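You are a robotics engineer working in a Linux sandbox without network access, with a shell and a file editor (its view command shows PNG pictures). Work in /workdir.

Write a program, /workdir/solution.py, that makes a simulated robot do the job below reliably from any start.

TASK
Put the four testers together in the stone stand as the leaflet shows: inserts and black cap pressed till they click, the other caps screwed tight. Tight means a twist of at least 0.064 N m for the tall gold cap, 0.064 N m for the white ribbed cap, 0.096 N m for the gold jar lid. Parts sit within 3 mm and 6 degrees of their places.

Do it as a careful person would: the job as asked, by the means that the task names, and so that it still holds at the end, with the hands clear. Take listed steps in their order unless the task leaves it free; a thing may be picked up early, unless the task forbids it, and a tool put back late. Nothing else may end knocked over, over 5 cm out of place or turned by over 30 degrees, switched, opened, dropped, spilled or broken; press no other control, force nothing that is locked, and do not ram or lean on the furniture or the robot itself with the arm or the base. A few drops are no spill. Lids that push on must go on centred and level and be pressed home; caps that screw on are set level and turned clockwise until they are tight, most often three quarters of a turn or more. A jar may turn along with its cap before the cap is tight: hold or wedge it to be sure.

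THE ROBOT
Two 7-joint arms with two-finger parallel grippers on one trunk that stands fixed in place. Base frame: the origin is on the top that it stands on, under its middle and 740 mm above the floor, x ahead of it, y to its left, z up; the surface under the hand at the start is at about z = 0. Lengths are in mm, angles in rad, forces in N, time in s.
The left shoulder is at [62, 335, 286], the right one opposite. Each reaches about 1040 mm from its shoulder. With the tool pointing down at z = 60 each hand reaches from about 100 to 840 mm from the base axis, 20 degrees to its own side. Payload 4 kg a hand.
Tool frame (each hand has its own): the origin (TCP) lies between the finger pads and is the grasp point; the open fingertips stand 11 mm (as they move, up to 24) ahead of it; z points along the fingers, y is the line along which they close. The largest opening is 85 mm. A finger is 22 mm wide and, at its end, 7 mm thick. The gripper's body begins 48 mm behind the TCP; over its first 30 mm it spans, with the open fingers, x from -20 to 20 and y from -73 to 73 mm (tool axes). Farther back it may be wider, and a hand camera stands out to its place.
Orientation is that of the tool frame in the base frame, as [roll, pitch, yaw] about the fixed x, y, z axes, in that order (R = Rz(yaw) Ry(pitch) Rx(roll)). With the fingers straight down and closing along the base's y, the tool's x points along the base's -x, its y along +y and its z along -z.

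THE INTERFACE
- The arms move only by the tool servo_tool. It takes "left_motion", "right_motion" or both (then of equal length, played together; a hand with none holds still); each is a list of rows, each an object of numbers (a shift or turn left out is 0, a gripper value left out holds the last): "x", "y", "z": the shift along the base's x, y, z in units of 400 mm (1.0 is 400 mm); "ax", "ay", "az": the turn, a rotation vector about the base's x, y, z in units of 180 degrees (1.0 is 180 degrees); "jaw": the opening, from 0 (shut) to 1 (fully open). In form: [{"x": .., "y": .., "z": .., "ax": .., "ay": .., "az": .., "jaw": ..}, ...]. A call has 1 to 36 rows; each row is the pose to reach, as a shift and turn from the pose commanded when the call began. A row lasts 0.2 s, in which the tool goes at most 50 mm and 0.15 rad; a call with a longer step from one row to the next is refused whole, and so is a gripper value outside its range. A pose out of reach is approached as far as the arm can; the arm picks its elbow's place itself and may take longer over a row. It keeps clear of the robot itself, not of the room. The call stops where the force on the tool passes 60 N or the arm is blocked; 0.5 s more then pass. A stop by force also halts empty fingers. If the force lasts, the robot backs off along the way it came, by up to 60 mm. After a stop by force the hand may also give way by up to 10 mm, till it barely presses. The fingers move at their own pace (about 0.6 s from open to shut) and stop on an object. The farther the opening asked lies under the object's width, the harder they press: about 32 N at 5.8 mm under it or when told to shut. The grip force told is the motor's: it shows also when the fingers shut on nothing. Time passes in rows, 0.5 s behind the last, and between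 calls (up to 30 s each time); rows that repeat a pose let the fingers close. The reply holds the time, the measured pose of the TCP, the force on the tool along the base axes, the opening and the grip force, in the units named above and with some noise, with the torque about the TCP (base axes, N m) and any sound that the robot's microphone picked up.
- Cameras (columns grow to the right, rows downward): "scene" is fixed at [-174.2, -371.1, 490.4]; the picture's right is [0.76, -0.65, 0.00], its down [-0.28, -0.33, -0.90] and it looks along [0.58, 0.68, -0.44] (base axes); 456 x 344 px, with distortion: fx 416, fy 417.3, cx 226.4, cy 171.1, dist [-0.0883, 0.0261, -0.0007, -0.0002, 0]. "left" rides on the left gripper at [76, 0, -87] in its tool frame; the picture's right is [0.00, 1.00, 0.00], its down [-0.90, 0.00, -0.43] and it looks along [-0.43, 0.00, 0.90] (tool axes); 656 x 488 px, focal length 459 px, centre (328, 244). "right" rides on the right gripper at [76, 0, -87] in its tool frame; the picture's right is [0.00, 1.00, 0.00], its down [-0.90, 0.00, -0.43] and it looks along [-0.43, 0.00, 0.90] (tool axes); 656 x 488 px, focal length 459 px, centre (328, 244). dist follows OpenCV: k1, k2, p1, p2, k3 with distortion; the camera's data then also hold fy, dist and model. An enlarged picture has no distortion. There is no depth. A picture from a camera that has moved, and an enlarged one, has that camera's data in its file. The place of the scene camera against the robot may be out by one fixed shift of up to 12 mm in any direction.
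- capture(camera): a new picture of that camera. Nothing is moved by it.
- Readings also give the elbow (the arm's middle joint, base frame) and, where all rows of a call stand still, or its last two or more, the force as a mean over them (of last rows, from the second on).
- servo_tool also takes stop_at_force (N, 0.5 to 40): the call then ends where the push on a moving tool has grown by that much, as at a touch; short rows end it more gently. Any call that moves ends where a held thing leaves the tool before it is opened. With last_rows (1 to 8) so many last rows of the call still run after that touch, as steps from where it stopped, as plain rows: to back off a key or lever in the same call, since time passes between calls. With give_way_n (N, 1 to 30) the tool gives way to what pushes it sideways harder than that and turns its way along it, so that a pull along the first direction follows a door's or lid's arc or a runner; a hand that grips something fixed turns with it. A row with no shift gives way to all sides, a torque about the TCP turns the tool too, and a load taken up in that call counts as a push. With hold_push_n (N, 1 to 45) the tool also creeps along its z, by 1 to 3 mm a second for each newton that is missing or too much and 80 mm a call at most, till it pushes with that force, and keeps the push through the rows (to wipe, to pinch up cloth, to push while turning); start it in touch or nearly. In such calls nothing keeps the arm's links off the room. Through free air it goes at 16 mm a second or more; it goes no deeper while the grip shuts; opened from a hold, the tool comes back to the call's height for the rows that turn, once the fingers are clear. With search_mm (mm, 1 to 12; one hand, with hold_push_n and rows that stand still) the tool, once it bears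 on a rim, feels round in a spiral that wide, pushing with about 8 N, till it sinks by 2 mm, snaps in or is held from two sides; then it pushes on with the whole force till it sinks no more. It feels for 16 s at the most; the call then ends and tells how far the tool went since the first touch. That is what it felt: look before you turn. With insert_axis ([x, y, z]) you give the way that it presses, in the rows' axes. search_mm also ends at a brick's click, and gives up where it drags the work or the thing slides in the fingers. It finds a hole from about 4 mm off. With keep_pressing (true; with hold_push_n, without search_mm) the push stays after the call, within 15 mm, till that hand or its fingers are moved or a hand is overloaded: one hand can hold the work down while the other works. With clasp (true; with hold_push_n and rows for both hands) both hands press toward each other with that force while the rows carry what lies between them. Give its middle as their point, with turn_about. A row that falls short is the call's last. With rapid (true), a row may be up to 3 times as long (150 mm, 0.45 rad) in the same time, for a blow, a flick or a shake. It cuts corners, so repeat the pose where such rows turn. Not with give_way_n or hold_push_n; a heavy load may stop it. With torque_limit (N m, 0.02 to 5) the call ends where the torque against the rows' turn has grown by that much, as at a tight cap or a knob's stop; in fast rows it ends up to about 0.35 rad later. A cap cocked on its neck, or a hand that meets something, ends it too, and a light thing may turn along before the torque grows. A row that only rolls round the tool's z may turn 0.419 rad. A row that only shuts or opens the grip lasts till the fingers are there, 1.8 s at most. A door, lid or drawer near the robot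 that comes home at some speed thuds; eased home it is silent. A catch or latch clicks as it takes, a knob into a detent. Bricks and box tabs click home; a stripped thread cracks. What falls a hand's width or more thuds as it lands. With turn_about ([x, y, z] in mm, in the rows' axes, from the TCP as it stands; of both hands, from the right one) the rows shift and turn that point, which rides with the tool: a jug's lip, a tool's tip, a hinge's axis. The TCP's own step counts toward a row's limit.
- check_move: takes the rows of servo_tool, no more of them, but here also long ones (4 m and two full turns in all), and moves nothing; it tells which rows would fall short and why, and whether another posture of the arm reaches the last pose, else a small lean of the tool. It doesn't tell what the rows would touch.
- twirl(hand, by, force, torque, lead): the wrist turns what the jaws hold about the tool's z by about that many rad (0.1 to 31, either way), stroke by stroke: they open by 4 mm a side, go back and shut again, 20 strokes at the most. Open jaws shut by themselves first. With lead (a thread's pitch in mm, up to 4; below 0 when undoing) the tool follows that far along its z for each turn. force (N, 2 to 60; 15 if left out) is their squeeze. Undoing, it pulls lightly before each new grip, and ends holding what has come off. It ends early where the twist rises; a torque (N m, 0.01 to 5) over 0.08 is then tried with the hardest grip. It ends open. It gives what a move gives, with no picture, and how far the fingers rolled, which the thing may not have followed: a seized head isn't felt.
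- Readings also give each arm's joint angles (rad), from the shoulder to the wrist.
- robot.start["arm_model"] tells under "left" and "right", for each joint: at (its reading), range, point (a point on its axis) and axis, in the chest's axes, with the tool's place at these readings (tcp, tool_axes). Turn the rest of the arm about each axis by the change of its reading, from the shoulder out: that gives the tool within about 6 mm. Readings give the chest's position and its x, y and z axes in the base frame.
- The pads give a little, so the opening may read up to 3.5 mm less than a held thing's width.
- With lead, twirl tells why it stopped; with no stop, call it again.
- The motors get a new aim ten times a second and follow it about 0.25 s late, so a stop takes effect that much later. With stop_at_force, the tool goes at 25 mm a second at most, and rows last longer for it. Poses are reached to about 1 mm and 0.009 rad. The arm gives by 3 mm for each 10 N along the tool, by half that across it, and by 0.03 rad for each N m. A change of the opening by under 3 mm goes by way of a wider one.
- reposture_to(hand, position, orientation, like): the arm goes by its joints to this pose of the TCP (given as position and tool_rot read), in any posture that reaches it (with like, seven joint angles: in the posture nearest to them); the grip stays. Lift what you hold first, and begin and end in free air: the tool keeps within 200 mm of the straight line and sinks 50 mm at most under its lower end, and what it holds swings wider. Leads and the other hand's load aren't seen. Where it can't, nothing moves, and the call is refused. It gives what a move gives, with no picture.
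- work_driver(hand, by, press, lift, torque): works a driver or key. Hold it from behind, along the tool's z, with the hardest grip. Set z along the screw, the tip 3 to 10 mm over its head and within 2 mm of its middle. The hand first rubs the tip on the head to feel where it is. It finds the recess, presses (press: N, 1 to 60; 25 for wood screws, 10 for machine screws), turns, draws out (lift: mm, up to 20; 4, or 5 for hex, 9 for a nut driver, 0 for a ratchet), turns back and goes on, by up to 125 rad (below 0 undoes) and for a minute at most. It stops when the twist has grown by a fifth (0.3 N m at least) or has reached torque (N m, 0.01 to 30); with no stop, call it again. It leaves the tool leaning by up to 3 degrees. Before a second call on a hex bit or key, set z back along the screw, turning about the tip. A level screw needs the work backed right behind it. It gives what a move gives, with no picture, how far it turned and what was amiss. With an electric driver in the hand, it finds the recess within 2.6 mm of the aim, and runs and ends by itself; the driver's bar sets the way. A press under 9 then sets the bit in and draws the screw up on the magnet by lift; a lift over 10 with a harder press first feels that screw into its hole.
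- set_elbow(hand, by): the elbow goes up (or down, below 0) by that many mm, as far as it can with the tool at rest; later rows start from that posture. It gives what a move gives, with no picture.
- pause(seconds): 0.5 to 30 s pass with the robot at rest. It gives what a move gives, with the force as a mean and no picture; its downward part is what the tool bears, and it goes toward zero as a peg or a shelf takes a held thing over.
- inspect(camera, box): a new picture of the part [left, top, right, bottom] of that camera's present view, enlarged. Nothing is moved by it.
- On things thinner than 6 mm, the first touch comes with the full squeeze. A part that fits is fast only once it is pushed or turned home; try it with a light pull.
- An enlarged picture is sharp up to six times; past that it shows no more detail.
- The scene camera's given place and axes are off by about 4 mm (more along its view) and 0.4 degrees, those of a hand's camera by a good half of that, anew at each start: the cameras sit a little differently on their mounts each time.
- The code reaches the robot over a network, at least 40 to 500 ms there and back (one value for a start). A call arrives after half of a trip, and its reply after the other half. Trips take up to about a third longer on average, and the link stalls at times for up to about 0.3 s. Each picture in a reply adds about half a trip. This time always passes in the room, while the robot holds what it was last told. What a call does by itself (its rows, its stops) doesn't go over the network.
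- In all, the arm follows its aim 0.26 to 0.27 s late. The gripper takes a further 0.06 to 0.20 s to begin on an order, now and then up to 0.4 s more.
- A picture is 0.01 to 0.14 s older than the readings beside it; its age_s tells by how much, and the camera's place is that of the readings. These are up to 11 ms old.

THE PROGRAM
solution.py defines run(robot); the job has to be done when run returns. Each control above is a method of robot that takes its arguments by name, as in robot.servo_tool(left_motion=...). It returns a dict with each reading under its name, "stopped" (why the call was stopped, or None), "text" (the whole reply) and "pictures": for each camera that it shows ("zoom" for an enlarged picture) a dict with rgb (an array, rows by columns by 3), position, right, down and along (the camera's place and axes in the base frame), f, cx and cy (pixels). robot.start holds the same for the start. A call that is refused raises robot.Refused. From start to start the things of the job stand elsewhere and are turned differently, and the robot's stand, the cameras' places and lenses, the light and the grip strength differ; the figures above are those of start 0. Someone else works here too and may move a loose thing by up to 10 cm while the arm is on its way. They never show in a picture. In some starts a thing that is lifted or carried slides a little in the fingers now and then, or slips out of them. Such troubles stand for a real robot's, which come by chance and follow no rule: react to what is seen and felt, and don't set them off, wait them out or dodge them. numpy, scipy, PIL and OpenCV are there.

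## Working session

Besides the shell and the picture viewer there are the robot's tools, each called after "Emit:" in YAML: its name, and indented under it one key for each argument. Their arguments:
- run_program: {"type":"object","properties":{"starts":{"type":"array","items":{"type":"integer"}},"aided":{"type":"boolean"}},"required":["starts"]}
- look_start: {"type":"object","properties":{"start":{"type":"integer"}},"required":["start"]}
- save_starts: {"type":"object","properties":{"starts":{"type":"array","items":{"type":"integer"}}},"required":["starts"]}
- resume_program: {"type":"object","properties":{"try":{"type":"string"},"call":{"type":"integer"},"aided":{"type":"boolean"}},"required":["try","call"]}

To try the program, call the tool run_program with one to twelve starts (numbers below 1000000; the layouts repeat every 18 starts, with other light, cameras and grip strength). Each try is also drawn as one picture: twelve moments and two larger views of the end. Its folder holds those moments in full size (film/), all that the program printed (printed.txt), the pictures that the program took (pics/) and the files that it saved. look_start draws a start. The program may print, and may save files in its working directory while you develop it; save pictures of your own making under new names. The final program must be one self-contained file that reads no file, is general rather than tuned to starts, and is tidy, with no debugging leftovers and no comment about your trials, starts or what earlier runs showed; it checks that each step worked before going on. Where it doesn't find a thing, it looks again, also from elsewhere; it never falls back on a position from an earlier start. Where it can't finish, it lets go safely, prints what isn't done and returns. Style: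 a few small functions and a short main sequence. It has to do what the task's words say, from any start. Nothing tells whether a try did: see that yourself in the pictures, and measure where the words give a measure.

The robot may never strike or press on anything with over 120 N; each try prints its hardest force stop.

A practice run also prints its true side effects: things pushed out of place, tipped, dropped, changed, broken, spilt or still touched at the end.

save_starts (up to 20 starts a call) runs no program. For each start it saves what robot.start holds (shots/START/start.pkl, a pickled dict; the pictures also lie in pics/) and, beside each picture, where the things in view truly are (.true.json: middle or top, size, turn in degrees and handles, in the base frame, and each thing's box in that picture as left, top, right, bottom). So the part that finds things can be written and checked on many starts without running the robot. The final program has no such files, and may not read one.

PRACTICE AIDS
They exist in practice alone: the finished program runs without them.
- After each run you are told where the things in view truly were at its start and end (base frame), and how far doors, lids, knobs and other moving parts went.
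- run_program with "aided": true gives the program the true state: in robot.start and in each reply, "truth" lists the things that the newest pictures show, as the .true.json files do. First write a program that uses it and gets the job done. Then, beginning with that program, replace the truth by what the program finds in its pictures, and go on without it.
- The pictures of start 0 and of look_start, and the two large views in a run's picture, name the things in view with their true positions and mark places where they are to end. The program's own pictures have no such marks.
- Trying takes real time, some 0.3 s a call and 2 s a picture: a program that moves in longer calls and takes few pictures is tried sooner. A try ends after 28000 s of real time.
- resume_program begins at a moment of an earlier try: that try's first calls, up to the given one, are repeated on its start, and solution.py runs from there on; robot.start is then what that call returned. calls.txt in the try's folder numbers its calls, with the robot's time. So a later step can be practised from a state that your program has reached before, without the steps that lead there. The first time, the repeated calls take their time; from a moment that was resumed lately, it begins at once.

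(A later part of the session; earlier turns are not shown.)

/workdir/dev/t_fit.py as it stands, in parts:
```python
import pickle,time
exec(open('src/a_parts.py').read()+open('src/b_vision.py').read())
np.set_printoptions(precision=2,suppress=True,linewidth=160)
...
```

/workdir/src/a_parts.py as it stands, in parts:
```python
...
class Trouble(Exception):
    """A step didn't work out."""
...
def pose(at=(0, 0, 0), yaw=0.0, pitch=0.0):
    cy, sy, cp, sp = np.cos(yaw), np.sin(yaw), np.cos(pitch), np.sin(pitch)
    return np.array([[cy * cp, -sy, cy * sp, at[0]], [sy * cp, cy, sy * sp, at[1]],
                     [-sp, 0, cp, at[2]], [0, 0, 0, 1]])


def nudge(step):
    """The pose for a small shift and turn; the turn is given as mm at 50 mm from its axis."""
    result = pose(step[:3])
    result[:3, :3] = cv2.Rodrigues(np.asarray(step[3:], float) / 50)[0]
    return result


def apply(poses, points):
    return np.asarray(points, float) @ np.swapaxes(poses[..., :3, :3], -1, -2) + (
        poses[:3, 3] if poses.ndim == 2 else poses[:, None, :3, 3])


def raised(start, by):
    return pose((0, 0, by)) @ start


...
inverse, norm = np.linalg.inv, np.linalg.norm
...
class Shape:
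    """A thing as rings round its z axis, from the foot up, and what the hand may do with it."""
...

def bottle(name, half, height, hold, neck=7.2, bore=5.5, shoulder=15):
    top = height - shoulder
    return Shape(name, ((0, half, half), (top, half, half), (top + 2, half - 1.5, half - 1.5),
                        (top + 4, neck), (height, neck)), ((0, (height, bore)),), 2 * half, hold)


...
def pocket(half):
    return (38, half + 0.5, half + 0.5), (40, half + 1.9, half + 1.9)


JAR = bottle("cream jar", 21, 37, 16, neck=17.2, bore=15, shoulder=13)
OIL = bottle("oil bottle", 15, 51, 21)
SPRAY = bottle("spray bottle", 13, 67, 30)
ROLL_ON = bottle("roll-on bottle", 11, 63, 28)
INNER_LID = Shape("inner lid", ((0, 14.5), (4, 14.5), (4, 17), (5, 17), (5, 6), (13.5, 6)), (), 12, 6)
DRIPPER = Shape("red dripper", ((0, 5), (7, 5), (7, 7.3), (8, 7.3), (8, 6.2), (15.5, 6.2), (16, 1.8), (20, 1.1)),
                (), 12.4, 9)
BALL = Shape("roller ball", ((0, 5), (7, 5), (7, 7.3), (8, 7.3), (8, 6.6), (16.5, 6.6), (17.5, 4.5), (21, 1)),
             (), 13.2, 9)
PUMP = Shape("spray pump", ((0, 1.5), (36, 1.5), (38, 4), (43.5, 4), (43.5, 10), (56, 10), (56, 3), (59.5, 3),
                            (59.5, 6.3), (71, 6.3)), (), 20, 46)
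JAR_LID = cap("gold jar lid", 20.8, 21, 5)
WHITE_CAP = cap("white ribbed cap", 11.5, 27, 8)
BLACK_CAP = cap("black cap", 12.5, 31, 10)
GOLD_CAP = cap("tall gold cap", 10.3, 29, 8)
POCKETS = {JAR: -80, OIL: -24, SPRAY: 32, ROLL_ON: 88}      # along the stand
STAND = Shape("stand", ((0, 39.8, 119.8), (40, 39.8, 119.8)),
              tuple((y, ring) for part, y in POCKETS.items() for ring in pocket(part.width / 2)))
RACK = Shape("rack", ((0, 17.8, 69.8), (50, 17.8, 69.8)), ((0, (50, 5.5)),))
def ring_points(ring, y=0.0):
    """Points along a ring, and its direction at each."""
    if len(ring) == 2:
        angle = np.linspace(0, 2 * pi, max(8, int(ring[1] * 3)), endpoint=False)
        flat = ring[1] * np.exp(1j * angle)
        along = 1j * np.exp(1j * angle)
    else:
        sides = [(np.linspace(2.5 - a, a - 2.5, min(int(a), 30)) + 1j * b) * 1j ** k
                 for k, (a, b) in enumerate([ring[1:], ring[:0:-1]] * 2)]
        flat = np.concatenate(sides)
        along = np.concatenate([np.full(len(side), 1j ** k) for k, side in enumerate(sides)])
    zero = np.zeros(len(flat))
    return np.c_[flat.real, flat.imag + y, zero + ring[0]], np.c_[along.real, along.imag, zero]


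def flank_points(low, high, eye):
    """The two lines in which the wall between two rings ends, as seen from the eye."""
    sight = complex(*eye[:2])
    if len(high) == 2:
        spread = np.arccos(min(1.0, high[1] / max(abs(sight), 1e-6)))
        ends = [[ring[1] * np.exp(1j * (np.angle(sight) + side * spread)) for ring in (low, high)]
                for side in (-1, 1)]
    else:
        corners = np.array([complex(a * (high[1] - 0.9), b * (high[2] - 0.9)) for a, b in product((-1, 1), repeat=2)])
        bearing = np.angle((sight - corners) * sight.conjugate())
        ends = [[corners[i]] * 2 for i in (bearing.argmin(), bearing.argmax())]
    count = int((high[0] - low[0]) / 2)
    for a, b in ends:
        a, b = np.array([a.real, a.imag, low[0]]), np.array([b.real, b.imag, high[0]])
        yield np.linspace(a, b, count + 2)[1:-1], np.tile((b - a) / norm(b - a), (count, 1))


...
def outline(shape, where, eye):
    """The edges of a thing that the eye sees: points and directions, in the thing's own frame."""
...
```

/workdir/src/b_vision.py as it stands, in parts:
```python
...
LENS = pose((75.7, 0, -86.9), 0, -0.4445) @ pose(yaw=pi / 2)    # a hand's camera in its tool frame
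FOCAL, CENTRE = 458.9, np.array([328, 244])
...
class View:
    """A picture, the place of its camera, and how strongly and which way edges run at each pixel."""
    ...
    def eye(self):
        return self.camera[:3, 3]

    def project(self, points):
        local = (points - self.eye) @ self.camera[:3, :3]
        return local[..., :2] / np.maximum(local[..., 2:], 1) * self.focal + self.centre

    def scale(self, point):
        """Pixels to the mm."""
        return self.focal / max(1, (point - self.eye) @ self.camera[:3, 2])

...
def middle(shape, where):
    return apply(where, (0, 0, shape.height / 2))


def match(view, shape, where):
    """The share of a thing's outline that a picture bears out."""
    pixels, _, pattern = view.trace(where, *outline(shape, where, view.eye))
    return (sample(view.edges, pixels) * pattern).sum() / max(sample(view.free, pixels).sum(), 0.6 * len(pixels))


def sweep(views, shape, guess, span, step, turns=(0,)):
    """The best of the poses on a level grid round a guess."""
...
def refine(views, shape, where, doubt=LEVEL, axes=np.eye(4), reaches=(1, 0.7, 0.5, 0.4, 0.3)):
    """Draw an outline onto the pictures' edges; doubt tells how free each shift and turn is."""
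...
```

View /workdir/tmp/a.png

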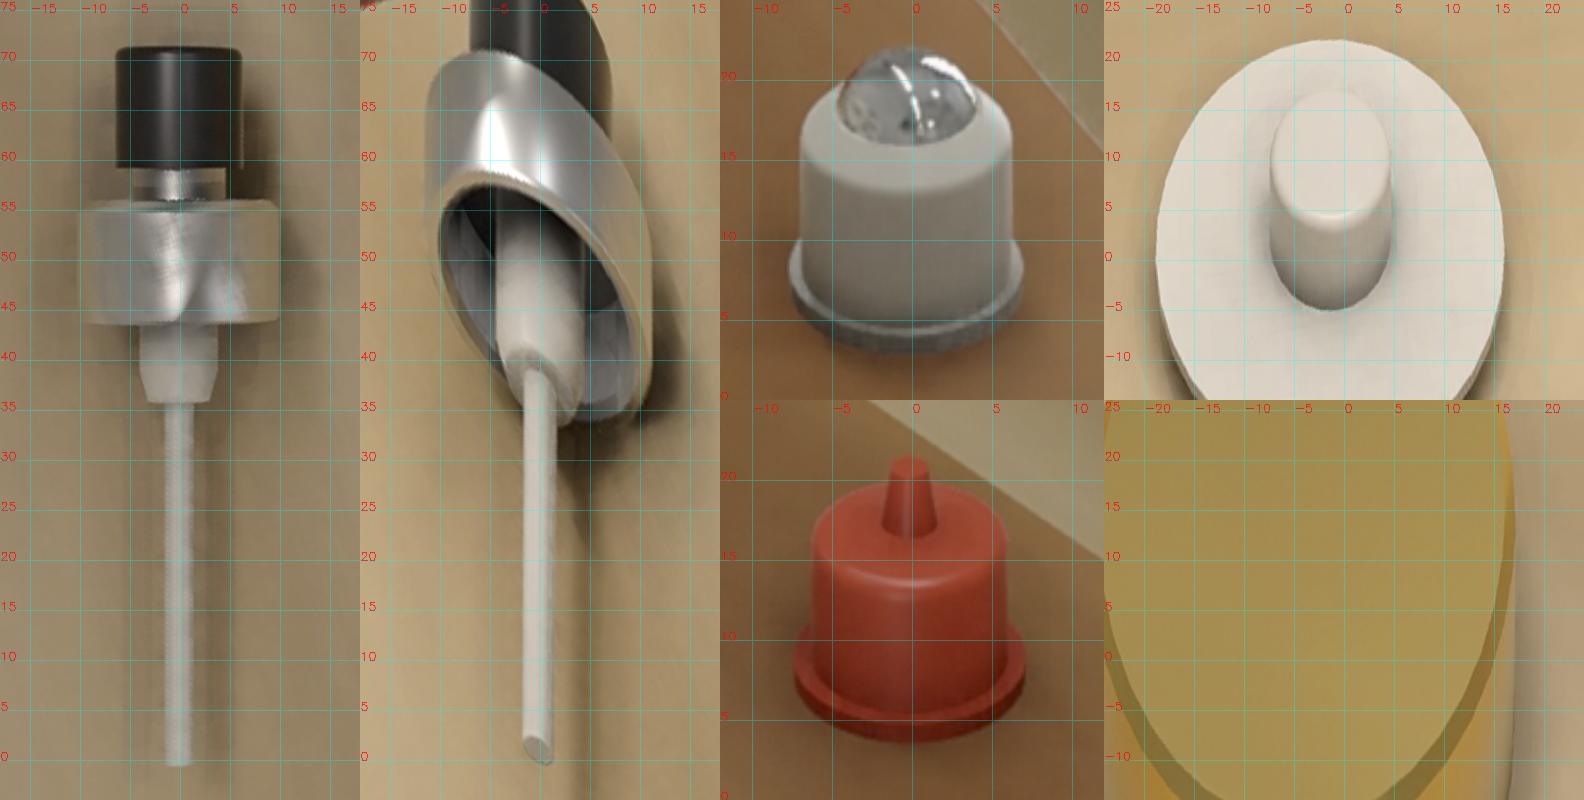

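```bash
cd /workdir; export OMP_NUM_THREADS=1
python3 - <<'E'
s=open('src/a_parts.py').read()
s=s.replace('''def bottle(name, half, height, hold, neck=7.2, bore=5.5, shoulder=15):
    top = height - shoulder
    return Shape(name, ((0, half, half), (top, half, half), (top + 2, half - 1.5, half - 1.5),
                        (top + 4, neck), (height, neck)), ((0, (height, bore)),), 2 * half, hold)''','''def bottle(name, half, height, hold, neck=6.9, bore=5.3, shoulder=14.5):
    top = height - shoulder
    return Shape(name, ((0.5, half, half), (top, half, half), (top + 2, half - 1.6, half - 1.6),
                        (top + 4, neck), (height, neck)), ((0, (height, bore)),), 2 * half, hold)''')
s=s.replace('JAR = bottle("cream jar", 21, 37, 16, neck=17.2, bore=15, shoulder=13)','JAR = bottle("cream jar", 21, 37, 16, neck=17, bore=14.8, shoulder=11.5)')
s=s.replace('''(np.linspace(2.5 - a, a - 2.5, min(int(a), 30)) + 1j * b)''','''(np.linspace(4 - a, a - 4, min(int(a), 30)) + 1j * b)''')
s=s.replace('''complex(a * (high[1] - 0.9), b * (high[2] - 0.9))''','''complex(a * (high[1] - 1.2), b * (high[2] - 1.2))''')
s=s.replace('''(36, 1.5), (38, 4), (43.5, 4), (43.5, 10), (56, 10), (56, 3), (59.5, 3),
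                            (59.5, 6.3), (71, 6.3)), (), 20, 46)''','''(36, 1.5), (36, 3.4), (43.7, 4), (43.7, 10), (56, 10), (56, 4.6),
                            (59.2, 4.6), (59.2, 6.3), (71.3, 6.3)), (), 20, 39)''')
s=s.replace('''((0, 14.5), (4, 14.5), (4, 17), (5, 17), (5, 6), (13.5, 6)), (), 12, 6)''','''((0, 14.5), (2.5, 14.5), (2.5, 17.2), (4, 17.2), (4, 6), (13.5, 6)), (), 12, 6)''')
s=s.replace('''def apply(poses, points):
    return np.asarray(points, float) @ np.swapaxes(poses[..., :3, :3], -1, -2) + (
        poses[:3, 3] if poses.ndim == 2 else poses[:, None, :3, 3])
''','''def apply(where, points):
    return np.asarray(points, float) @ where[:3, :3].T + where[:3, 3]


def difference(start, end):
    """The shift and the rotation vector that lead from one pose to another."""
    return (end - start)[:3, 3], Rotation.from_matrix(end[:3, :3] @ start[:3, :3].T).as_rotvec()


def between(start, end, share):
    shift, turn = difference(start, end)
    result = pose(share * shift) + start - np.eye(4)
    result[:3, :3] = Rotation.from_rotvec(share * turn).as_matrix() @ start[:3, :3]
    return result
''')
open('src/a_parts.py','w').write(s)
E
cat > src/c_arm.py <<'E'
# ---------------------------------------------------------------- the arm

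UPPER_ARM, FOREARM, HAND, WIDE = 420.8, 314.3, 309.5, 85
HALF_TURN = np.diag([-1.0, -1, 1])


def tip(opening):
    """How far the fingertips stand ahead of the TCP."""
    return np.sqrt(57.5 ** 2 - (opening / 2 - 5.5) ** 2) - 33


def finger(opening, side):
    """Points on one finger and its links, in the tool frame."""
    y, z = opening / 2, tip(opening)
    profile = (y, z), (y + 7, z), (y + 14, z - 9), (y + 15, z - 27), (y + 34, z - 47), (y, z - 37), (y + 8, -48), (72, -72)
    return np.array([(x, side * y, z) for x in (-11, 0, 11) for y, z in profile])


def hand_balls(opening):
    """The hand as balls: x, y, z and radius, in the tool frame."""
    body = [(0, 0, -68, 22), (0, 0, -100, 45), (0, 0, -150, 46), (0, 0, -200, 48), (0, 0, -255, 50), (0, 0, -HAND, 58),
            (-40, 0, -100, 26), (50, 0, -105, 26), (84, 0, -102, 28), (0, 55, -85, 20), (0, -55, -85, 20)]
    points = np.vstack([finger(opening, -1), finger(opening, 1)])
    return np.vstack([np.c_[points, np.zeros(len(points))], body])


class Arm:
    """One arm with its gripper and camera."""

    def __init__(self, robot, side):
        self.robot, self.side, self.lens = robot, side, LENS
        self.sign = 1 if side == "left" else -1
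        self.shoulder = np.array([60, 330 * self.sign, 286])
        self.senses = np.array([-self.sign, 1, 1, 1, self.sign, 1, self.sign])
        self.read(robot.start)

    def read(self, reply):
        position, angles, self.joints, self.opening, self.force, self.torque = (
            np.array(reply[f"{self.side}_{key}"], float)
            for key in ("position", "tool_rot", "joint angles", "grip_width", "wrist_force", "wrist_torque"))
        self.tool = pose(position)
        self.tool[:3, :3] = Rotation.from_euler("xyz", angles).as_matrix()
        self.reply = reply

    def command(self, control, **arguments):
        try:
            self.read(getattr(self.robot, control)(**arguments))
        except self.robot.Refused as refusal:
            raise Trouble(f"{control} was refused: {refusal}") from refusal

    def postures(self, tools):
        """The joint angles for each tool pose, with the elbow up, and how much room they leave to their limits."""
        wrist = tools[:, :3, 3] - HAND * tools[:, :3, 2] - self.shoulder
        x, y, z = wrist.T
        swing = np.arctan2(y, x)
        elbow = np.arccos(np.clip((norm(wrist, axis=1) ** 2 - UPPER_ARM ** 2 - FOREARM ** 2)
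                                  / (2 * UPPER_ARM * FOREARM), -1, 1))
        lift = np.arctan2(np.hypot(x, y), z) - np.arctan2(FOREARM * np.sin(elbow), UPPER_ARM + FOREARM * np.cos(elbow))
        rest = Rotation.from_euler("ZY", np.c_[swing, lift + elbow]).inv().as_matrix() @ tools[:, :3, :3] @ HALF_TURN
        twist, bend = np.arctan2(rest[:, 1, 2], rest[:, 0, 2]), np.arccos(rest[:, 2, 2].clip(-1, 1))
        roll = np.arctan2(rest[:, 2, 1], -rest[:, 2, 0])
        room = np.min([2.4 - abs(swing), elbow - 0.3, 3 * (2.5 - elbow), 2.9 - abs(twist), bend - 0.2, 1.98 - bend,
                       2.9 - abs(roll)], axis=0)
        return np.c_[swing, lift, 0 * lift, elbow, twist, bend, roll] * self.senses, room

    def tool_at(self, joints):
        swing, lift, _, elbow, twist, bend, roll = joints * self.senses
        return (pose(self.shoulder, swing, lift) @ pose((0, 0, UPPER_ARM), 0, elbow)
                @ pose((0, 0, FOREARM), twist, bend) @ pose((0, 0, HAND), roll + pi))

    def follow(self, tools, opening=None, **guards):
        """Pass through the tool poses, one to a row."""
        rows = []
        for tool in tools:
            shift, turn = difference(self.tool, tool)
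            rows.append(dict(zip(("x", "y", "z", "ax", "ay", "az"), np.r_[shift / 400, turn / pi].tolist())))
            if opening is not None:
                rows[-1]["jaw"] = float(np.clip(opening / WIDE, 0, 1))
        self.command("servo_tool", **{f"{self.side}_motion": rows}, **guards)

    def move(self, target, step=35.0, opening=None, **guards):
        """Go in a straight line, by so many mm to a row."""
        shift, turn = difference(self.tool, target)
        count = min(36, int(max(norm(shift) / step, norm(turn) / 0.13)) + 1)
        self.follow([between(self.tool, target, (i + 1) / count) for i in range(count)], opening, **guards)

    def settle(self, target, step=35.0):
        """Go to a pose, and correct what is left over."""
        for _ in range(3):
            self.move(target, step)
            shift, turn = difference(self.tool, target)
            if self.reply["stopped"] or norm(shift) + 50 * norm(turn) < 0.4:
                break
        if self.reply["stopped"] or norm(shift) + 50 * norm(turn) > 2:
            raise Trouble(f"the hand didn't get to its place ({self.reply['stopped']})")

    def swing_to(self, target):
        """Go to a pose by the joints."""
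        self.command("reposture_to", hand=self.side, position=target[:3, 3].tolist(),
                     orientation=Rotation.from_matrix(target[:3, :3]).as_euler("xyz").tolist(),
                     like=self.postures(target[None])[0][0].tolist())

    def grip(self, opening):
        self.follow([self.tool], opening)

    def look(self, point=None, radius=None):
        """A view from the hand's camera, enlarged round a point if one is given, with the fingers left out."""
        if point is None:
            picture = self.robot.capture(camera=self.side)["pictures"][self.side]
        else:
            local = apply(inverse(self.tool @ self.lens), point)
            half = CENTRE * np.clip(radius * FOCAL / local[2] / CENTRE[1], 1 / 6, 1)
            centre = np.clip(local[:2] / local[2] * FOCAL + CENTRE, half, 2 * CENTRE - half)
            box = np.r_[centre - half, centre + half].round().astype(int).tolist()
            picture = self.robot.inspect(camera=self.side, box=box)["pictures"]["zoom"]
        view = View(picture, self.tool, self.lens)
        for side in (-1, 1):
            view.leave_out(apply(self.tool, finger(self.opening, side)))
        return view


E
python3 - <<'E'
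s=open('/workdir/src/b_vision.py').read()
s=s.replace('''    def scale(self, point):''','''    def leave_out(self, points):
        """Pay no heed to what lies within the points' outline."""
        hull = cv2.convexHull(self.project(points).clip(-9000, 9000).astype(np.int32))
        cv2.fillConvexPoly(self.free, hull, 0)
        cv2.polylines(self.free, [hull], True, 0, 5)
        self.edges *= self.free[..., None]

    def scale(self, point):''')
open('/workdir/src/b_vision.py','w').write(s)
E
cat > src/d_room.py <<'E'
# ---------------------------------------------------------------- where the hand may go

ROBOT = [(Shape("arm base", ((0, 55), (200, 55))), pose((60, y, 0))) for y in (-330, 330)] + [
    (Shape("shoulder", ((0, 85), (170, 85))), pose((60, y, 200))) for y in (-330, 330)] + [
    (Shape("mast foot", ((0, 52), (85, 52))), pose()),
    (Shape("mast bracket", ((0, 95, 27), (25, 95, 27))), pose((-25, 0, 85))),
    (Shape("mast", ((0, 25), (700, 25))), pose((0, 0, 100), 0, -0.26))]
LEANS = np.radians([0, 8, -8, 16, -16, 25, -25, 35, -35, 45, -45, 55, -55, 65, -65])
BACK = pose((0, 0, -95))        # from a grasp to the place from which the part is looked at


def distance(shape, where, points):
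    """How far points lie outside the box or drum round a thing."""
    x, y, z = np.moveaxis(abs(apply(inverse(where), points) - (0, 0, shape.height / 2)), -1, 0)
    half_x, half_y = (max(ring[column] for ring in shape.rings) for column in (1, -1))
    across = np.hypot((x - half_x).clip(0), (y - half_y).clip(0)) if shape.square else np.hypot(x, y) - half_x
    return np.hypot(across.clip(0), (z - shape.height / 2).clip(0))


def grasps(part):
    """Tool poses in a part's own frame, by lean and by turn."""
    turns = np.arange(0, 2 * pi, pi / 2 if part.square else pi / 12)
    return np.array([[pose((0, 0, part.hold + 7 * np.cos(lean) + 11 * abs(np.sin(lean))), turn, pi - lean)
                      @ pose((0, 0, 7 - tip(part.width))) for turn in turns] for lean in LEANS])


class Room:
    """Where the things are, and what it costs an arm to put its hand among them."""

    def __init__(self, arm):
        self.arm, self.places = arm, {}

    def gaps(self, tools, opening, without=()):
        """For each tool pose, how far the hand stays from each thing, and from the table."""
        balls = hand_balls(opening)
        points = np.einsum("nij,kj->nki", tools[:, :3, :3], balls[:, :3]) + tools[:, None, :3, 3]
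        things = ROBOT + [item for item in self.places.items() if item[0] not in without]
        gaps = [distance(*thing, points) for thing in things] + [points[..., 2]]
        return (np.array(gaps) - balls[:, 3]).min(2)

    def cost(self, tools, opening, without=()):
        """What speaks against each tool pose: tight places, and joints near their limits."""
        room = self.arm.postures(tools)[1]
        result, open_to = np.full(len(tools), np.inf), room > 0
        if open_to.any():
            gaps = self.gaps(tools[open_to], opening, without)
            cost = (3 * np.exp(-gaps.clip(0) / 6)).sum(0) + np.exp(-room[open_to] / 0.1)
            result[open_to] = np.where(gaps.min(0) > 1, cost, np.inf)
        return result

    def holds(self, part, where, without=()):
        """The tool poses that hold a part where it is, and the cost of coming to each and going off again."""
        every = where @ grasps(part)
        tools = every.reshape(-1, 4, 4)
        tools[:, 2, 3] += (2 - tools[:, 2, 3] - tip(part.width) * tools[:, 2, 2] + 11 * abs(tools[:, 2, 0])).clip(0)
        ways = tools, tools @ between(pose(), BACK, 0.4), tools @ BACK, raised(tools, 90)
        cost = sum(self.cost(way, part.width + 14, (part, *without)) for way in ways)
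        cost[(abs(tools[:, 2, 1]) > 0.1) | (tools[:, 2, 2] > -0.3)] = np.inf
        cost += 4 * np.arccos(-tools[:, 2, 2].clip(-1, 1)) ** 2
        return every, cost.reshape(every.shape[:2])

    def plan(self, part, start, goal, without=()):
        """The cheapest pair of tool poses that takes a part from one place to another in one grasp."""
        (picks, pick_cost), (puts, put_cost) = self.holds(part, start), self.holds(part, goal, without)
        total = pick_cost.min(1) + put_cost.min(1) - 0.3 * np.sign(LEANS)
        lean = total.argmin()
        return total[lean], picks[lean, pick_cost[lean].argmin()], puts[lean, put_cost[lean].argmin()]


E
cat > dev/layouts.py <<'E'
import json,pickle
NAMES={'square cream jar':JAR,'square oil bottle':OIL,'square spray bottle':SPRAY,'square roll-on bottle':ROLL_ON,'inner lid':INNER_LID,'red dripper':DRIPPER,'roller ball':BALL,'spray pump':PUMP,'gold jar lid':JAR_LID,'white ribbed cap':WHITE_CAP,'black spray cap':BLACK_CAP,'tall gold cap':GOLD_CAP}
def true_pose(t):
    sh=NAMES[t['name']]; x,y,z=t['centre']; yaw=np.radians(t['yaw'])
    if t['tilt']>60: return pose((x,y,sh.width/2 if sh is PUMP else z),yaw-pi/2,pi/2)@pose((0,0,-sh.height/2))
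    return pose((x,y,t['foot_top_z'][0]),yaw)
def layout(s):
    th={}
    for k in (s%18,s%18+18):
      for c in ('scene','left','right'):
        try: L=json.load(open(f'/workdir/shots/{k}/pics/000_{c}.true.json'))['things']
        except OSError: continue
        for t in L: th[t['name']]=t
    P={NAMES[n]:true_pose(t) for n,t in th.items() if n in NAMES}
    st={**{k:(276,130) for k in(1,5,6,10,12,15,16)},**{k:(276,180) for k in(4,7,14)},**{k:(276,230) for k in(0,8,9,11,13,17)},2:(276,530),3:(226,480)}[s%18]
    P[STAND]=pose((*st,0)); P[RACK]=pose((st[0]+125,st[1]+35,0))
    P.setdefault(DRIPPER,P[RACK]@pose((0,-48,43))); P.setdefault(BALL,P[RACK]@pose((0,48,43)))
    return P
E
cat > dev/t_plan.py <<'E'
import glob,time
exec(''.join(open(f).read() for f in sorted(glob.glob('src/[a-d]_*.py'))))
exec(open('dev/layouts.py').read())
class R: start=pickle.load(open('shots/0/start.pkl','rb'))
arm=Arm(R,'left')
T=pose((300,200,100),1,pi-.3); print(abs(arm.tool_at(arm.postures(T[None])[0][0])-T).max())
for s in range(18):
    room=Room(arm); room.places=P=layout(s); out=[]
    P[Shape('leaf',((0,2,210),(280,2,210)))]=P[STAND]@pose((271,0,0),0,.26)
    P[Shape('cup',((0,24,26),(100,24,26)))]=P[STAND]@pose((-10,-310,0))
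    t=time.time()
    for lvl,parts in enumerate([(JAR,OIL,SPRAY,ROLL_ON),(INNER_LID,DRIPPER,PUMP,BALL),(JAR_LID,WHITE_CAP,BLACK_CAP,GOLD_CAP)]):
        for b,i,p in zip(POCKETS,(INNER_LID,DRIPPER,PUMP,BALL),parts):
            z=(26 if b is JAR else 20)+[0,b.height-{INNER_LID:2.5,PUMP:51}.get(i,7),b.height-7][lvl]
            goal=P[STAND]@pose((0,POCKETS[b],z))
            if p not in P: out.append('  --  '); P[p]=goal; continue
            c,a,e=room.plan(p,P[p],goal,(b,i))
            out.append(f'{c:4.0f}/{np.degrees(np.arcsin(-e[2,0])):3.0f}')
            P[p]=goal
    print(f'{s:2}',' '.join(out),round(time.time()-t,1))
E
python3 dev/t_plan.py
```

```text
5.684341886080802e-14
 0    2/  8    4/ 25    1/  8    2/  8    1/  8    2/  8    9/ 65    2/  8    1/  8    1/  8    2/ 16    1/  8 4.8
 1    3/ 25    3/  8    1/  8    1/  8    1/  8    2/  8   --      2/  8    1/  8    1/  8    2/ 16    1/  8 4.5
 2    2/  8    2/  8    0/  8    1/  8    1/  8    2/  8  inf/  0    2/  8    3/ 25    2/ 16    1/  8    1/  8 5.4
 3    2/ 16    3/ 16    0/  8    2/  8    3/ 25    2/  8  inf/  0    2/  8    2/ 16    1/  8    0/  8    4/ 35 3.8
 4    2/  8    3/ 16    4/ 35    1/ 16    1/  8    2/  8  inf/  0    2/  8    1/  8    1/  8    0/  8    1/  8 5.1
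 5    3/ 25    2/  8    0/  8    6/ 35    2/ 16    2/  8  inf/  0    2/  8    1/  8    1/  8    0/  8    2/ 25 4.9
 6    2/  8  inf/  0    1/  8    1/  8    1/  8    2/  8  inf/  0    2/  8    1/  8    1/  8    1/  8    1/  8 5.6
 7    2/ 16    4/  8    3/ 25    1/ 16    1/  8    2/  8   10/ 65    2/  8    1/  8    1/  8    0/  8    1/  8 5.2
 8    2/  8    6/ 35    1/ 16    2/  8    1/  8    2/  8  inf/  0    2/  8    1/  8    2/ 25    1/  8    1/  8 4.4
 9    2/  8    3/ 16    1/ 16    2/  8    2/ 16    2/  8  inf/  0    2/  8    1/  8   --      1/  8    2/  8 4.0
10    2/  8    2/  8   --      2/ 16    1/  8    2/  8   10/ 65    2/  8    3/ 25    1/  8    1/  8    1/  8 4.9
11    2/  8    3/ 16    1/ 16    2/  8    1/  8    2/  8  inf/  0    2/  8    1/  8   --      0/  8    1/  8 4.1
12    2/  8    2/  8    1/  8    1/  8    1/  8    2/  8    7/ 55    2/  8    1/  8    1/  8    0/  8    4/ 35 5.1
13    4/ 25    2/  8    1/  8    2/ 16    1/  8    2/  8   --      2/  8    1/  8    6/ 35    1/  8    1/  8 4.1
14    1/  8    2/  8    1/  8    3/ 25    1/  8    2/  8    9/ 55    2/  8    3/ 25    1/ 16    9/ 45    1/  8 4.6
15    2/  8    4/ 25    0/  8    1/  8    1/  8    2/  8  inf/  0    2/  8    2/ 16    1/  8    0/  8    1/  8 4.7
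16    4/ 25    2/  8    1/  8    1/  8    1/  8    2/  8    8/ 55    2/  8    2/ 16    1/  8    0/  8    2/ 16 5.1
17    2/  8    2/  8    1/ 16    2/  8    4/ 35    2/  8    8/ 55    2/  8    3/ 25    1/  8    0/  8    1/  8 4.6
```

```bash
cd /workdir; export OMP_NUM_THREADS=1
sed -i 's/ - 0.3 \* np.sign(LEANS)/ - 0.5 * LEANS/' src/d_room.py
python3 - <<'E'
s=open('/workdir/src/d_room.py').read().rstrip()+'''

    def travel(self, target):
        """Take the hand to a pose, over the tops of the things."""
        arm = self.arm
        for height in (190, 250, 320):
            ends = np.array([raised(tool, max(0, height - tool[2, 3])) for tool in (arm.tool, target)])
            joints, room = arm.postures(ends)
            way = np.array([arm.tool_at(step) for step in np.linspace(*joints, 17)[1:-1]])
            if room[1] > 0 and way[:, 2, 3].min() > 170 and self.gaps(way, WIDE).min() > 25:
                break
        if ends[0, 2, 3] > arm.tool[2, 3] + 10:
            arm.move(ends[0])
        arm.swing_to(ends[1])
        if ends[1, 2, 3] > target[2, 3]:
            arm.move(target)

    def face(self, point, offset, yaws=np.arange(0, 2 * pi, pi / 8)):
        """Take the hand to where it has an offset to a point, as upright as it can be."""
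        arm, slopes = self.arm, LEANS[:11]
        tools = np.array([pose(point, yaw, pi - slope) @ offset for yaw in yaws for slope in slopes])
        cost = (self.cost(tools, WIDE) + 6 * np.tile(slopes, len(yaws)) ** 2
                + 0.3 * abs(arm.postures(tools)[0] - arm.joints).max(1))
        if cost.min() == np.inf:
            raise Trouble("a place is out of the hand's sight")
        self.travel(tools[cost.argmin()])


'''
open('/workdir/src/d_room.py','w').write(s)
E
cat > src/e_find.py <<'E'
# ---------------------------------------------------------------- finding things

def park(arm):
    """Take a hand up and out to its own side."""
    if arm.tool[2, 3] < 310:
        arm.move(raised(arm.tool, 320 - arm.tool[2, 3]))
    arm.swing_to(pose((250, 680 * arm.sign, 350), arm.sign * pi / 3, pi))


def calibrate(room):
    """Find how the camera sits on the hand, and the stand's exact place, from views of the pockets from four sides."""
    arm, stand, sights = room.arm, room.places[STAND], []
    centre = apply(stand, (0, 4, 40))
    outward = np.arctan2(*(centre - arm.shoulder)[1::-1])
    for yaw, height in ((-2.3, 150), (-0.75, 70), (0.8, 150), (2.35, 70)):
        room.face(centre, pose((0, 0, -height)), [outward + yaw])
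        for part, y in POCKETS.items():
            point = apply(stand, (0, y, 39))
            if arm.sees(point, part.width / 2 + 4):
                mouth = pocket(part.width / 2)
                sights.append((arm.look(point, part.width / 2 + 12), Shape("pocket", mouth[:1], ((0, mouth[1]),)), y))

    def errors(x):
        rows = [x[:3] / 15, x[3:6] / 1.5, x[6:] / 1000]
        for (view, _, y), pixel in zip(sights, pixels):
            view.camera, point = view.tool @ LENS @ nudge(x[:6]), apply(stand @ pose((*x[6:8], 0), x[8] / 100), (0, y, 39))
            rows.append((view.project(point) - pixel) / view.scale(point))
        return np.concatenate(rows)

    for span in (9, 2):
        pixels = []
        for view, mouth, y in sights:
            where = sweep([view], mouth, stand @ pose((0, y, 0)), span, 0.5)
            pixels.append(view.project(apply(refine([view], mouth, where, (5, 5, 5, 0.01, 0.01, 5)), (0, 0, 39))))
        fit = least_squares(errors, np.zeros(9), loss="soft_l1", f_scale=0.2)
        misfit = np.median(abs(errors(fit.x)[9:]))
        arm.lens, stand = LENS @ nudge(fit.x[:6]), stand @ pose((*fit.x[6:8], 0), fit.x[8] / 100)
    if misfit > 0.5:
        raise Trouble("the views of the stand don't agree")
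    room.places[STAND] = stand
    return fit.x, misfit, len(sights)


E
python3 - <<'E'
s=open('/workdir/src/c_arm.py').read()
s=s.replace('''    def look(self, point=None''','''    def sees(self, point, radius):
        x, y, z = apply(inverse(self.tool @ self.lens), point)
        return z > 0 and ((np.abs([x, y]) + radius) * FOCAL / z < CENTRE).all()

    def look(self, point=None''')
open('/workdir/src/c_arm.py','w').write(s)
E
cat > dev/hook.py <<'E'
# ======== development hook
import pickle, time as _time
np.set_printoptions(precision=2, suppress=True, linewidth=200)
LOG = open('log.txt', 'w')
def note(*a):
    print(*a, file=LOG); LOG.flush()
class Spy:
    def __init__(s, robot):
        s.r, s.start, s.Refused, s.n, s.shots, s.last = robot, robot.start, robot.Refused, 0, {}, robot.start
        s.side = 'left'
    def __getattr__(s, name):
        def call(**k):
            s.n += 1
            try: r = getattr(s.r, name)(**k)
            except s.r.Refused as e:
                note(f'  #{s.n} {name} REFUSED {e}'); raise
            if 'left_position' in r:
                s.last = r; d = s.side
                extra = {a: b for a, b in k.items() if not a.endswith('motion') and a not in ('position', 'orientation', 'like', 'hand')}
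                known = ('t', 'text', 'stopped', 'pictures', 'truth', 'chest position', 'chest axes')
                more = {a: b for a, b in r.items() if a not in known and not a.startswith(('left_', 'right_'))}
                note(f"  #{s.n} {name[:6]} {len(k.get(d+'_motion', []))} t={r['t']} p={r[d+'_position']} F={r[d+'_wrist_force']} T={r[d+'_wrist_torque']} w={r[d+'_grip_width']} g={r[d+'_finger_force']}", extra or '', r['stopped'] or '', more or '')
            else:
                s.shots[s.n] = (list(r['pictures'].values())[0], {a: b for a, b in s.last.items() if a not in ('pictures', 'text', 'truth')}, r.get('truth'))
            return r
        return call
def show(T):
    return f'{T[:3,3].round(2)} z={T[:3,2].round(3)} yaw={np.degrees(np.arctan2(T[1,0],T[0,0])):.1f}'
def draw(view, shape, where, name):
    im = (np.exp(view.colour) - 15).clip(0, 255).astype(np.uint8)[..., ::-1].copy()
    im = (255 * (im / 255.) ** .7).astype(np.uint8)
    for u in view.project(apply(where, outline(shape, where, view.eye)[0])):
        cv2.circle(im, tuple((u.clip(-999, 1999) * 16).round().astype(int)), 18, (255, 0, 255), -1, cv2.LINE_AA, 4)
    cv2.imwrite(name + '.jpg', im)
E
cat > dev/exp1.py <<'E'
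def pick(room, part, goal, without=()):
    arm = room.arm; start = room.places[part]
    c, tool, put = room.plan(part, start, goal, without)
    note('PICK', part.name, round(c, 1), show(tool), show(put))
    room.travel(tool @ BACK)
    arm.grip(part.width + 14)
    v = arm.look(middle(part, start), part.height / 2 + part.width / 2 + 5)
    w = refine([v], part, sweep([v], part, start, 4, .5, np.radians([-3, 0, 3]) if part.square or part is PUMP else (0,)))
    note('seen', show(w), middle(part, w) - middle(part, start), match(v, part, w)); draw(v, part, w, f'{part.name[:5]}_{arm.robot.n}_pre')
    if not part.square and part is not PUMP: w = pose(w[:3, 3] - start[:3, 3]) @ start
    held = inverse(tool) @ start
    tool = w @ inverse(held); goal = put @ held
    low = 2 - apply(tool, finger(part.width, 1))[:, 2].min()
    if low > 0: tool = raised(tool, low)
    arm.settle(tool); arm.grip(0)
    held = inverse(arm.tool) @ w; held[1, 3] = 0
    del room.places[part]
    arm.move(raised(arm.tool, 20), 10); 
    return held, goal
def inhand(arm, part, held, tag):
    w = arm.tool @ held
    v = arm.look(middle(part, w), part.height / 2 + part.width / 2 + 5)
    w2 = refine([v], part, w, (2, .3, 2, .3, 3, .3), arm.tool)
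    h2 = inverse(arm.tool) @ w2
    note('inhand', np.round(np.r_[difference(held, h2)], 3), match(v, part, w), match(v, part, w2)); draw(v, part, w2, f'{part.name[:5]}_{arm.robot.n}_{tag}')
def main(robot):
    arm, other = Arm(robot, 'left'), Arm(robot, 'right')
    park(other); room = Room(arm); P = room.places = dict(LAYOUT)
    P[Shape('leaf',((0,2,210),(280,2,210)))]=P[STAND]@pose((271,0,0),0,.26)
    P[Shape('cup',((0,24,26),(100,24,26)))]=P[STAND]@pose((-10,-310,0))
    note(calibrate(room), show(P[STAND]), repr(arm.lens.tolist()))
    floor = {}
    for b in POCKETS:
        held, goal = pick(room, b, P[STAND] @ pose((0, POCKETS[b], 26 if b is JAR else 20)))
        goal[2, 3] = 44; t = goal @ inverse(held)
        room.travel(raised(t, 25)); inhand(arm, b, held, 'in'); arm.settle(t)
        arm.move(raised(t, -30), 3, stop_at_force=5); arm.command('pause', seconds=0.5)
        P[b] = arm.tool @ held; note('seated', show(P[b])); floor[b] = P[b][2, 3]
        arm.grip(b.width + 10); arm.move(raised(arm.tool, 90))
        v = arm.look(middle(b, P[b]), 45); draw(v, b, P[b], f'{b.name[:5]}_{robot.n}_post')
    for b, p in zip(POCKETS, (INNER_LID, DRIPPER, PUMP, BALL)):
        top = floor[b] + b.height
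        held, goal = pick(room, p, P[STAND] @ pose((0, POCKETS[b], top - {INNER_LID: 2.5, PUMP: 51}.get(p, 7))), (b,))
        goal[2, 3] = top + 4; t = goal @ inverse(held)
        room.travel(raised(t, 25)); inhand(arm, p, held, 'in'); arm.settle(t)
        arm.move(raised(t, -65 if p is PUMP else -18), 2, stop_at_force=3)
        for i in range(4):
            note('foot under top', top - (arm.tool @ held)[2, 3]); 
            if i == 0: inhand(arm, p, held, 'touch')
            arm.move(raised(arm.tool, -8), 1, stop_at_force=7); note(arm.reply['text'] if i == 0 and p is DRIPPER else '')
        P[p] = arm.tool @ held; note('seated', show(P[p]), top - P[p][2, 3])
        arm.grip(p.width + 10); arm.move(raised(arm.tool, 90))
        v = arm.look(middle(p, P[p]), 45); draw(v, p, P[p], f'{p.name[:5]}_{robot.n}_post')
    note('STATE', {k.name: v.round(3).tolist() for k, v in P.items()})
def run(robot):
    spy = Spy(robot)
    try: main(spy)
    finally: pickle.dump(spy.shots, open('shots.pkl', 'wb'))
E
cat > dev/build.py <<'E'
import sys,glob
src=''.join(open(f).read() for f in sorted(glob.glob('/workdir/src/[a-z]_*.py')))
out=src
for a in sys.argv[1:]:
    if a.startswith('layout='):
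        g={}; exec(src,g); exec(open('/workdir/dev/layouts.py').read(),g)
        P=g['layout'](int(a[7:])); names={id(v):k for k,v in g.items() if isinstance(v,g['Shape'])}
        out+='\nLAYOUT={'+','.join(f'{names[id(k)]}:np.array({v.round(5).tolist()})' for k,v in P.items())+'}\n'
    else: out+='\n'+open(f'/workdir/dev/{a}.py').read()
open('/workdir/solution.py','w').write(out.rstrip()+'\n')
compile(out,'s','exec')
E
python3 dev/build.py hook layout=12 exp1
```

```text
(no output)
```

Emit:
run_program:
  starts: [12]
  aided: true

```text
start 12: the program ran to its end; ended at 339 s after 211 calls; force stops 0; side effects: none; picture: runs/008_start12/film.png
truly, at the start (base frame, mm): square roll-on bottle middle [420.0, 50.0, 32.0], turned -169.0 degrees; square spray bottle middle [361.0, 45.0, 34.0], turned -64.0 degrees; square oil bottle middle [480.0, 407.0, 26.0], turned -28.0 degrees; square cream jar middle [103.0, 113.0, 19.0], turned -73.0 degrees; roller ball middle [401.0, 213.0, 54.0], turned -90.0 degrees; tall gold cap middle [102.0, 248.0, 15.0], turned -30.0 degrees; spray pump middle [345.0, -39.0, 10.0], turned 137.0 degrees; black spray cap middle [182.0, -100.0, 16.0], turned 42.0 degrees; red dripper middle [401.0, 117.0, 53.0], turned -90.0 degrees; white ribbed cap middle [462.0, 281.0, 14.0], turned 150.0 degrees; inner lid middle [431.0, -97.0, 7.0], turned 85.0 degrees; gold jar lid middle [251.0, -62.0, 11.0], turned -150.0 degrees; stone tester stand middle [276.0, 130.0, 20.0], turned -90.0 degrees; brush cup middle [266.0, -180.0, 50.0], turned -85.0 degrees; teal t-shirt middle [445.0, 604.0, 18.0]; yellow basket middle [436.0, 605.0, 23.0], turned 90.0 degrees
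truly, at the end (base frame, mm): square roll-on bottle middle [276.0, 218.0, 56.0], turned 180.0 degrees; square spray bottle middle [276.0, 162.0, 58.0], turned 180.0 degrees; square oil bottle middle [275.0, 106.0, 50.0], turned -180.0 degrees; square cream jar middle [276.0, 50.0, 43.0], turned 0.0 degrees; roller ball middle [276.0, 218.0, 91.0], turned -30.0 degrees; tall gold cap middle [102.0, 248.0, 15.0], turned -30.0 degrees; spray pump middle [276.0, 162.0, 74.0], turned -176.0 degrees; black spray cap middle [182.0, -100.0, 16.0], turned 42.0 degrees; red dripper middle [275.0, 106.0, 78.0], turned -91.0 degrees; white ribbed cap middle [462.0, 281.0, 14.0], turned 150.0 degrees; inner lid middle [276.0, 50.0, 65.0], turned 44.0 degrees; gold jar lid middle [251.0, -62.0, 11.0], turned -150.0 degrees; stone tester stand middle [276.0, 130.0, 20.0], turned -90.0 degrees; tester leaflet middle [645.0, 141.0, 133.0], turned -91.0 degrees; right post wall middle [278.0, -385.0, 90.0], turned -90.0 degrees; folded teal t-shirt middle [181.0, 590.0, 31.0], turned -89.0 degrees
```

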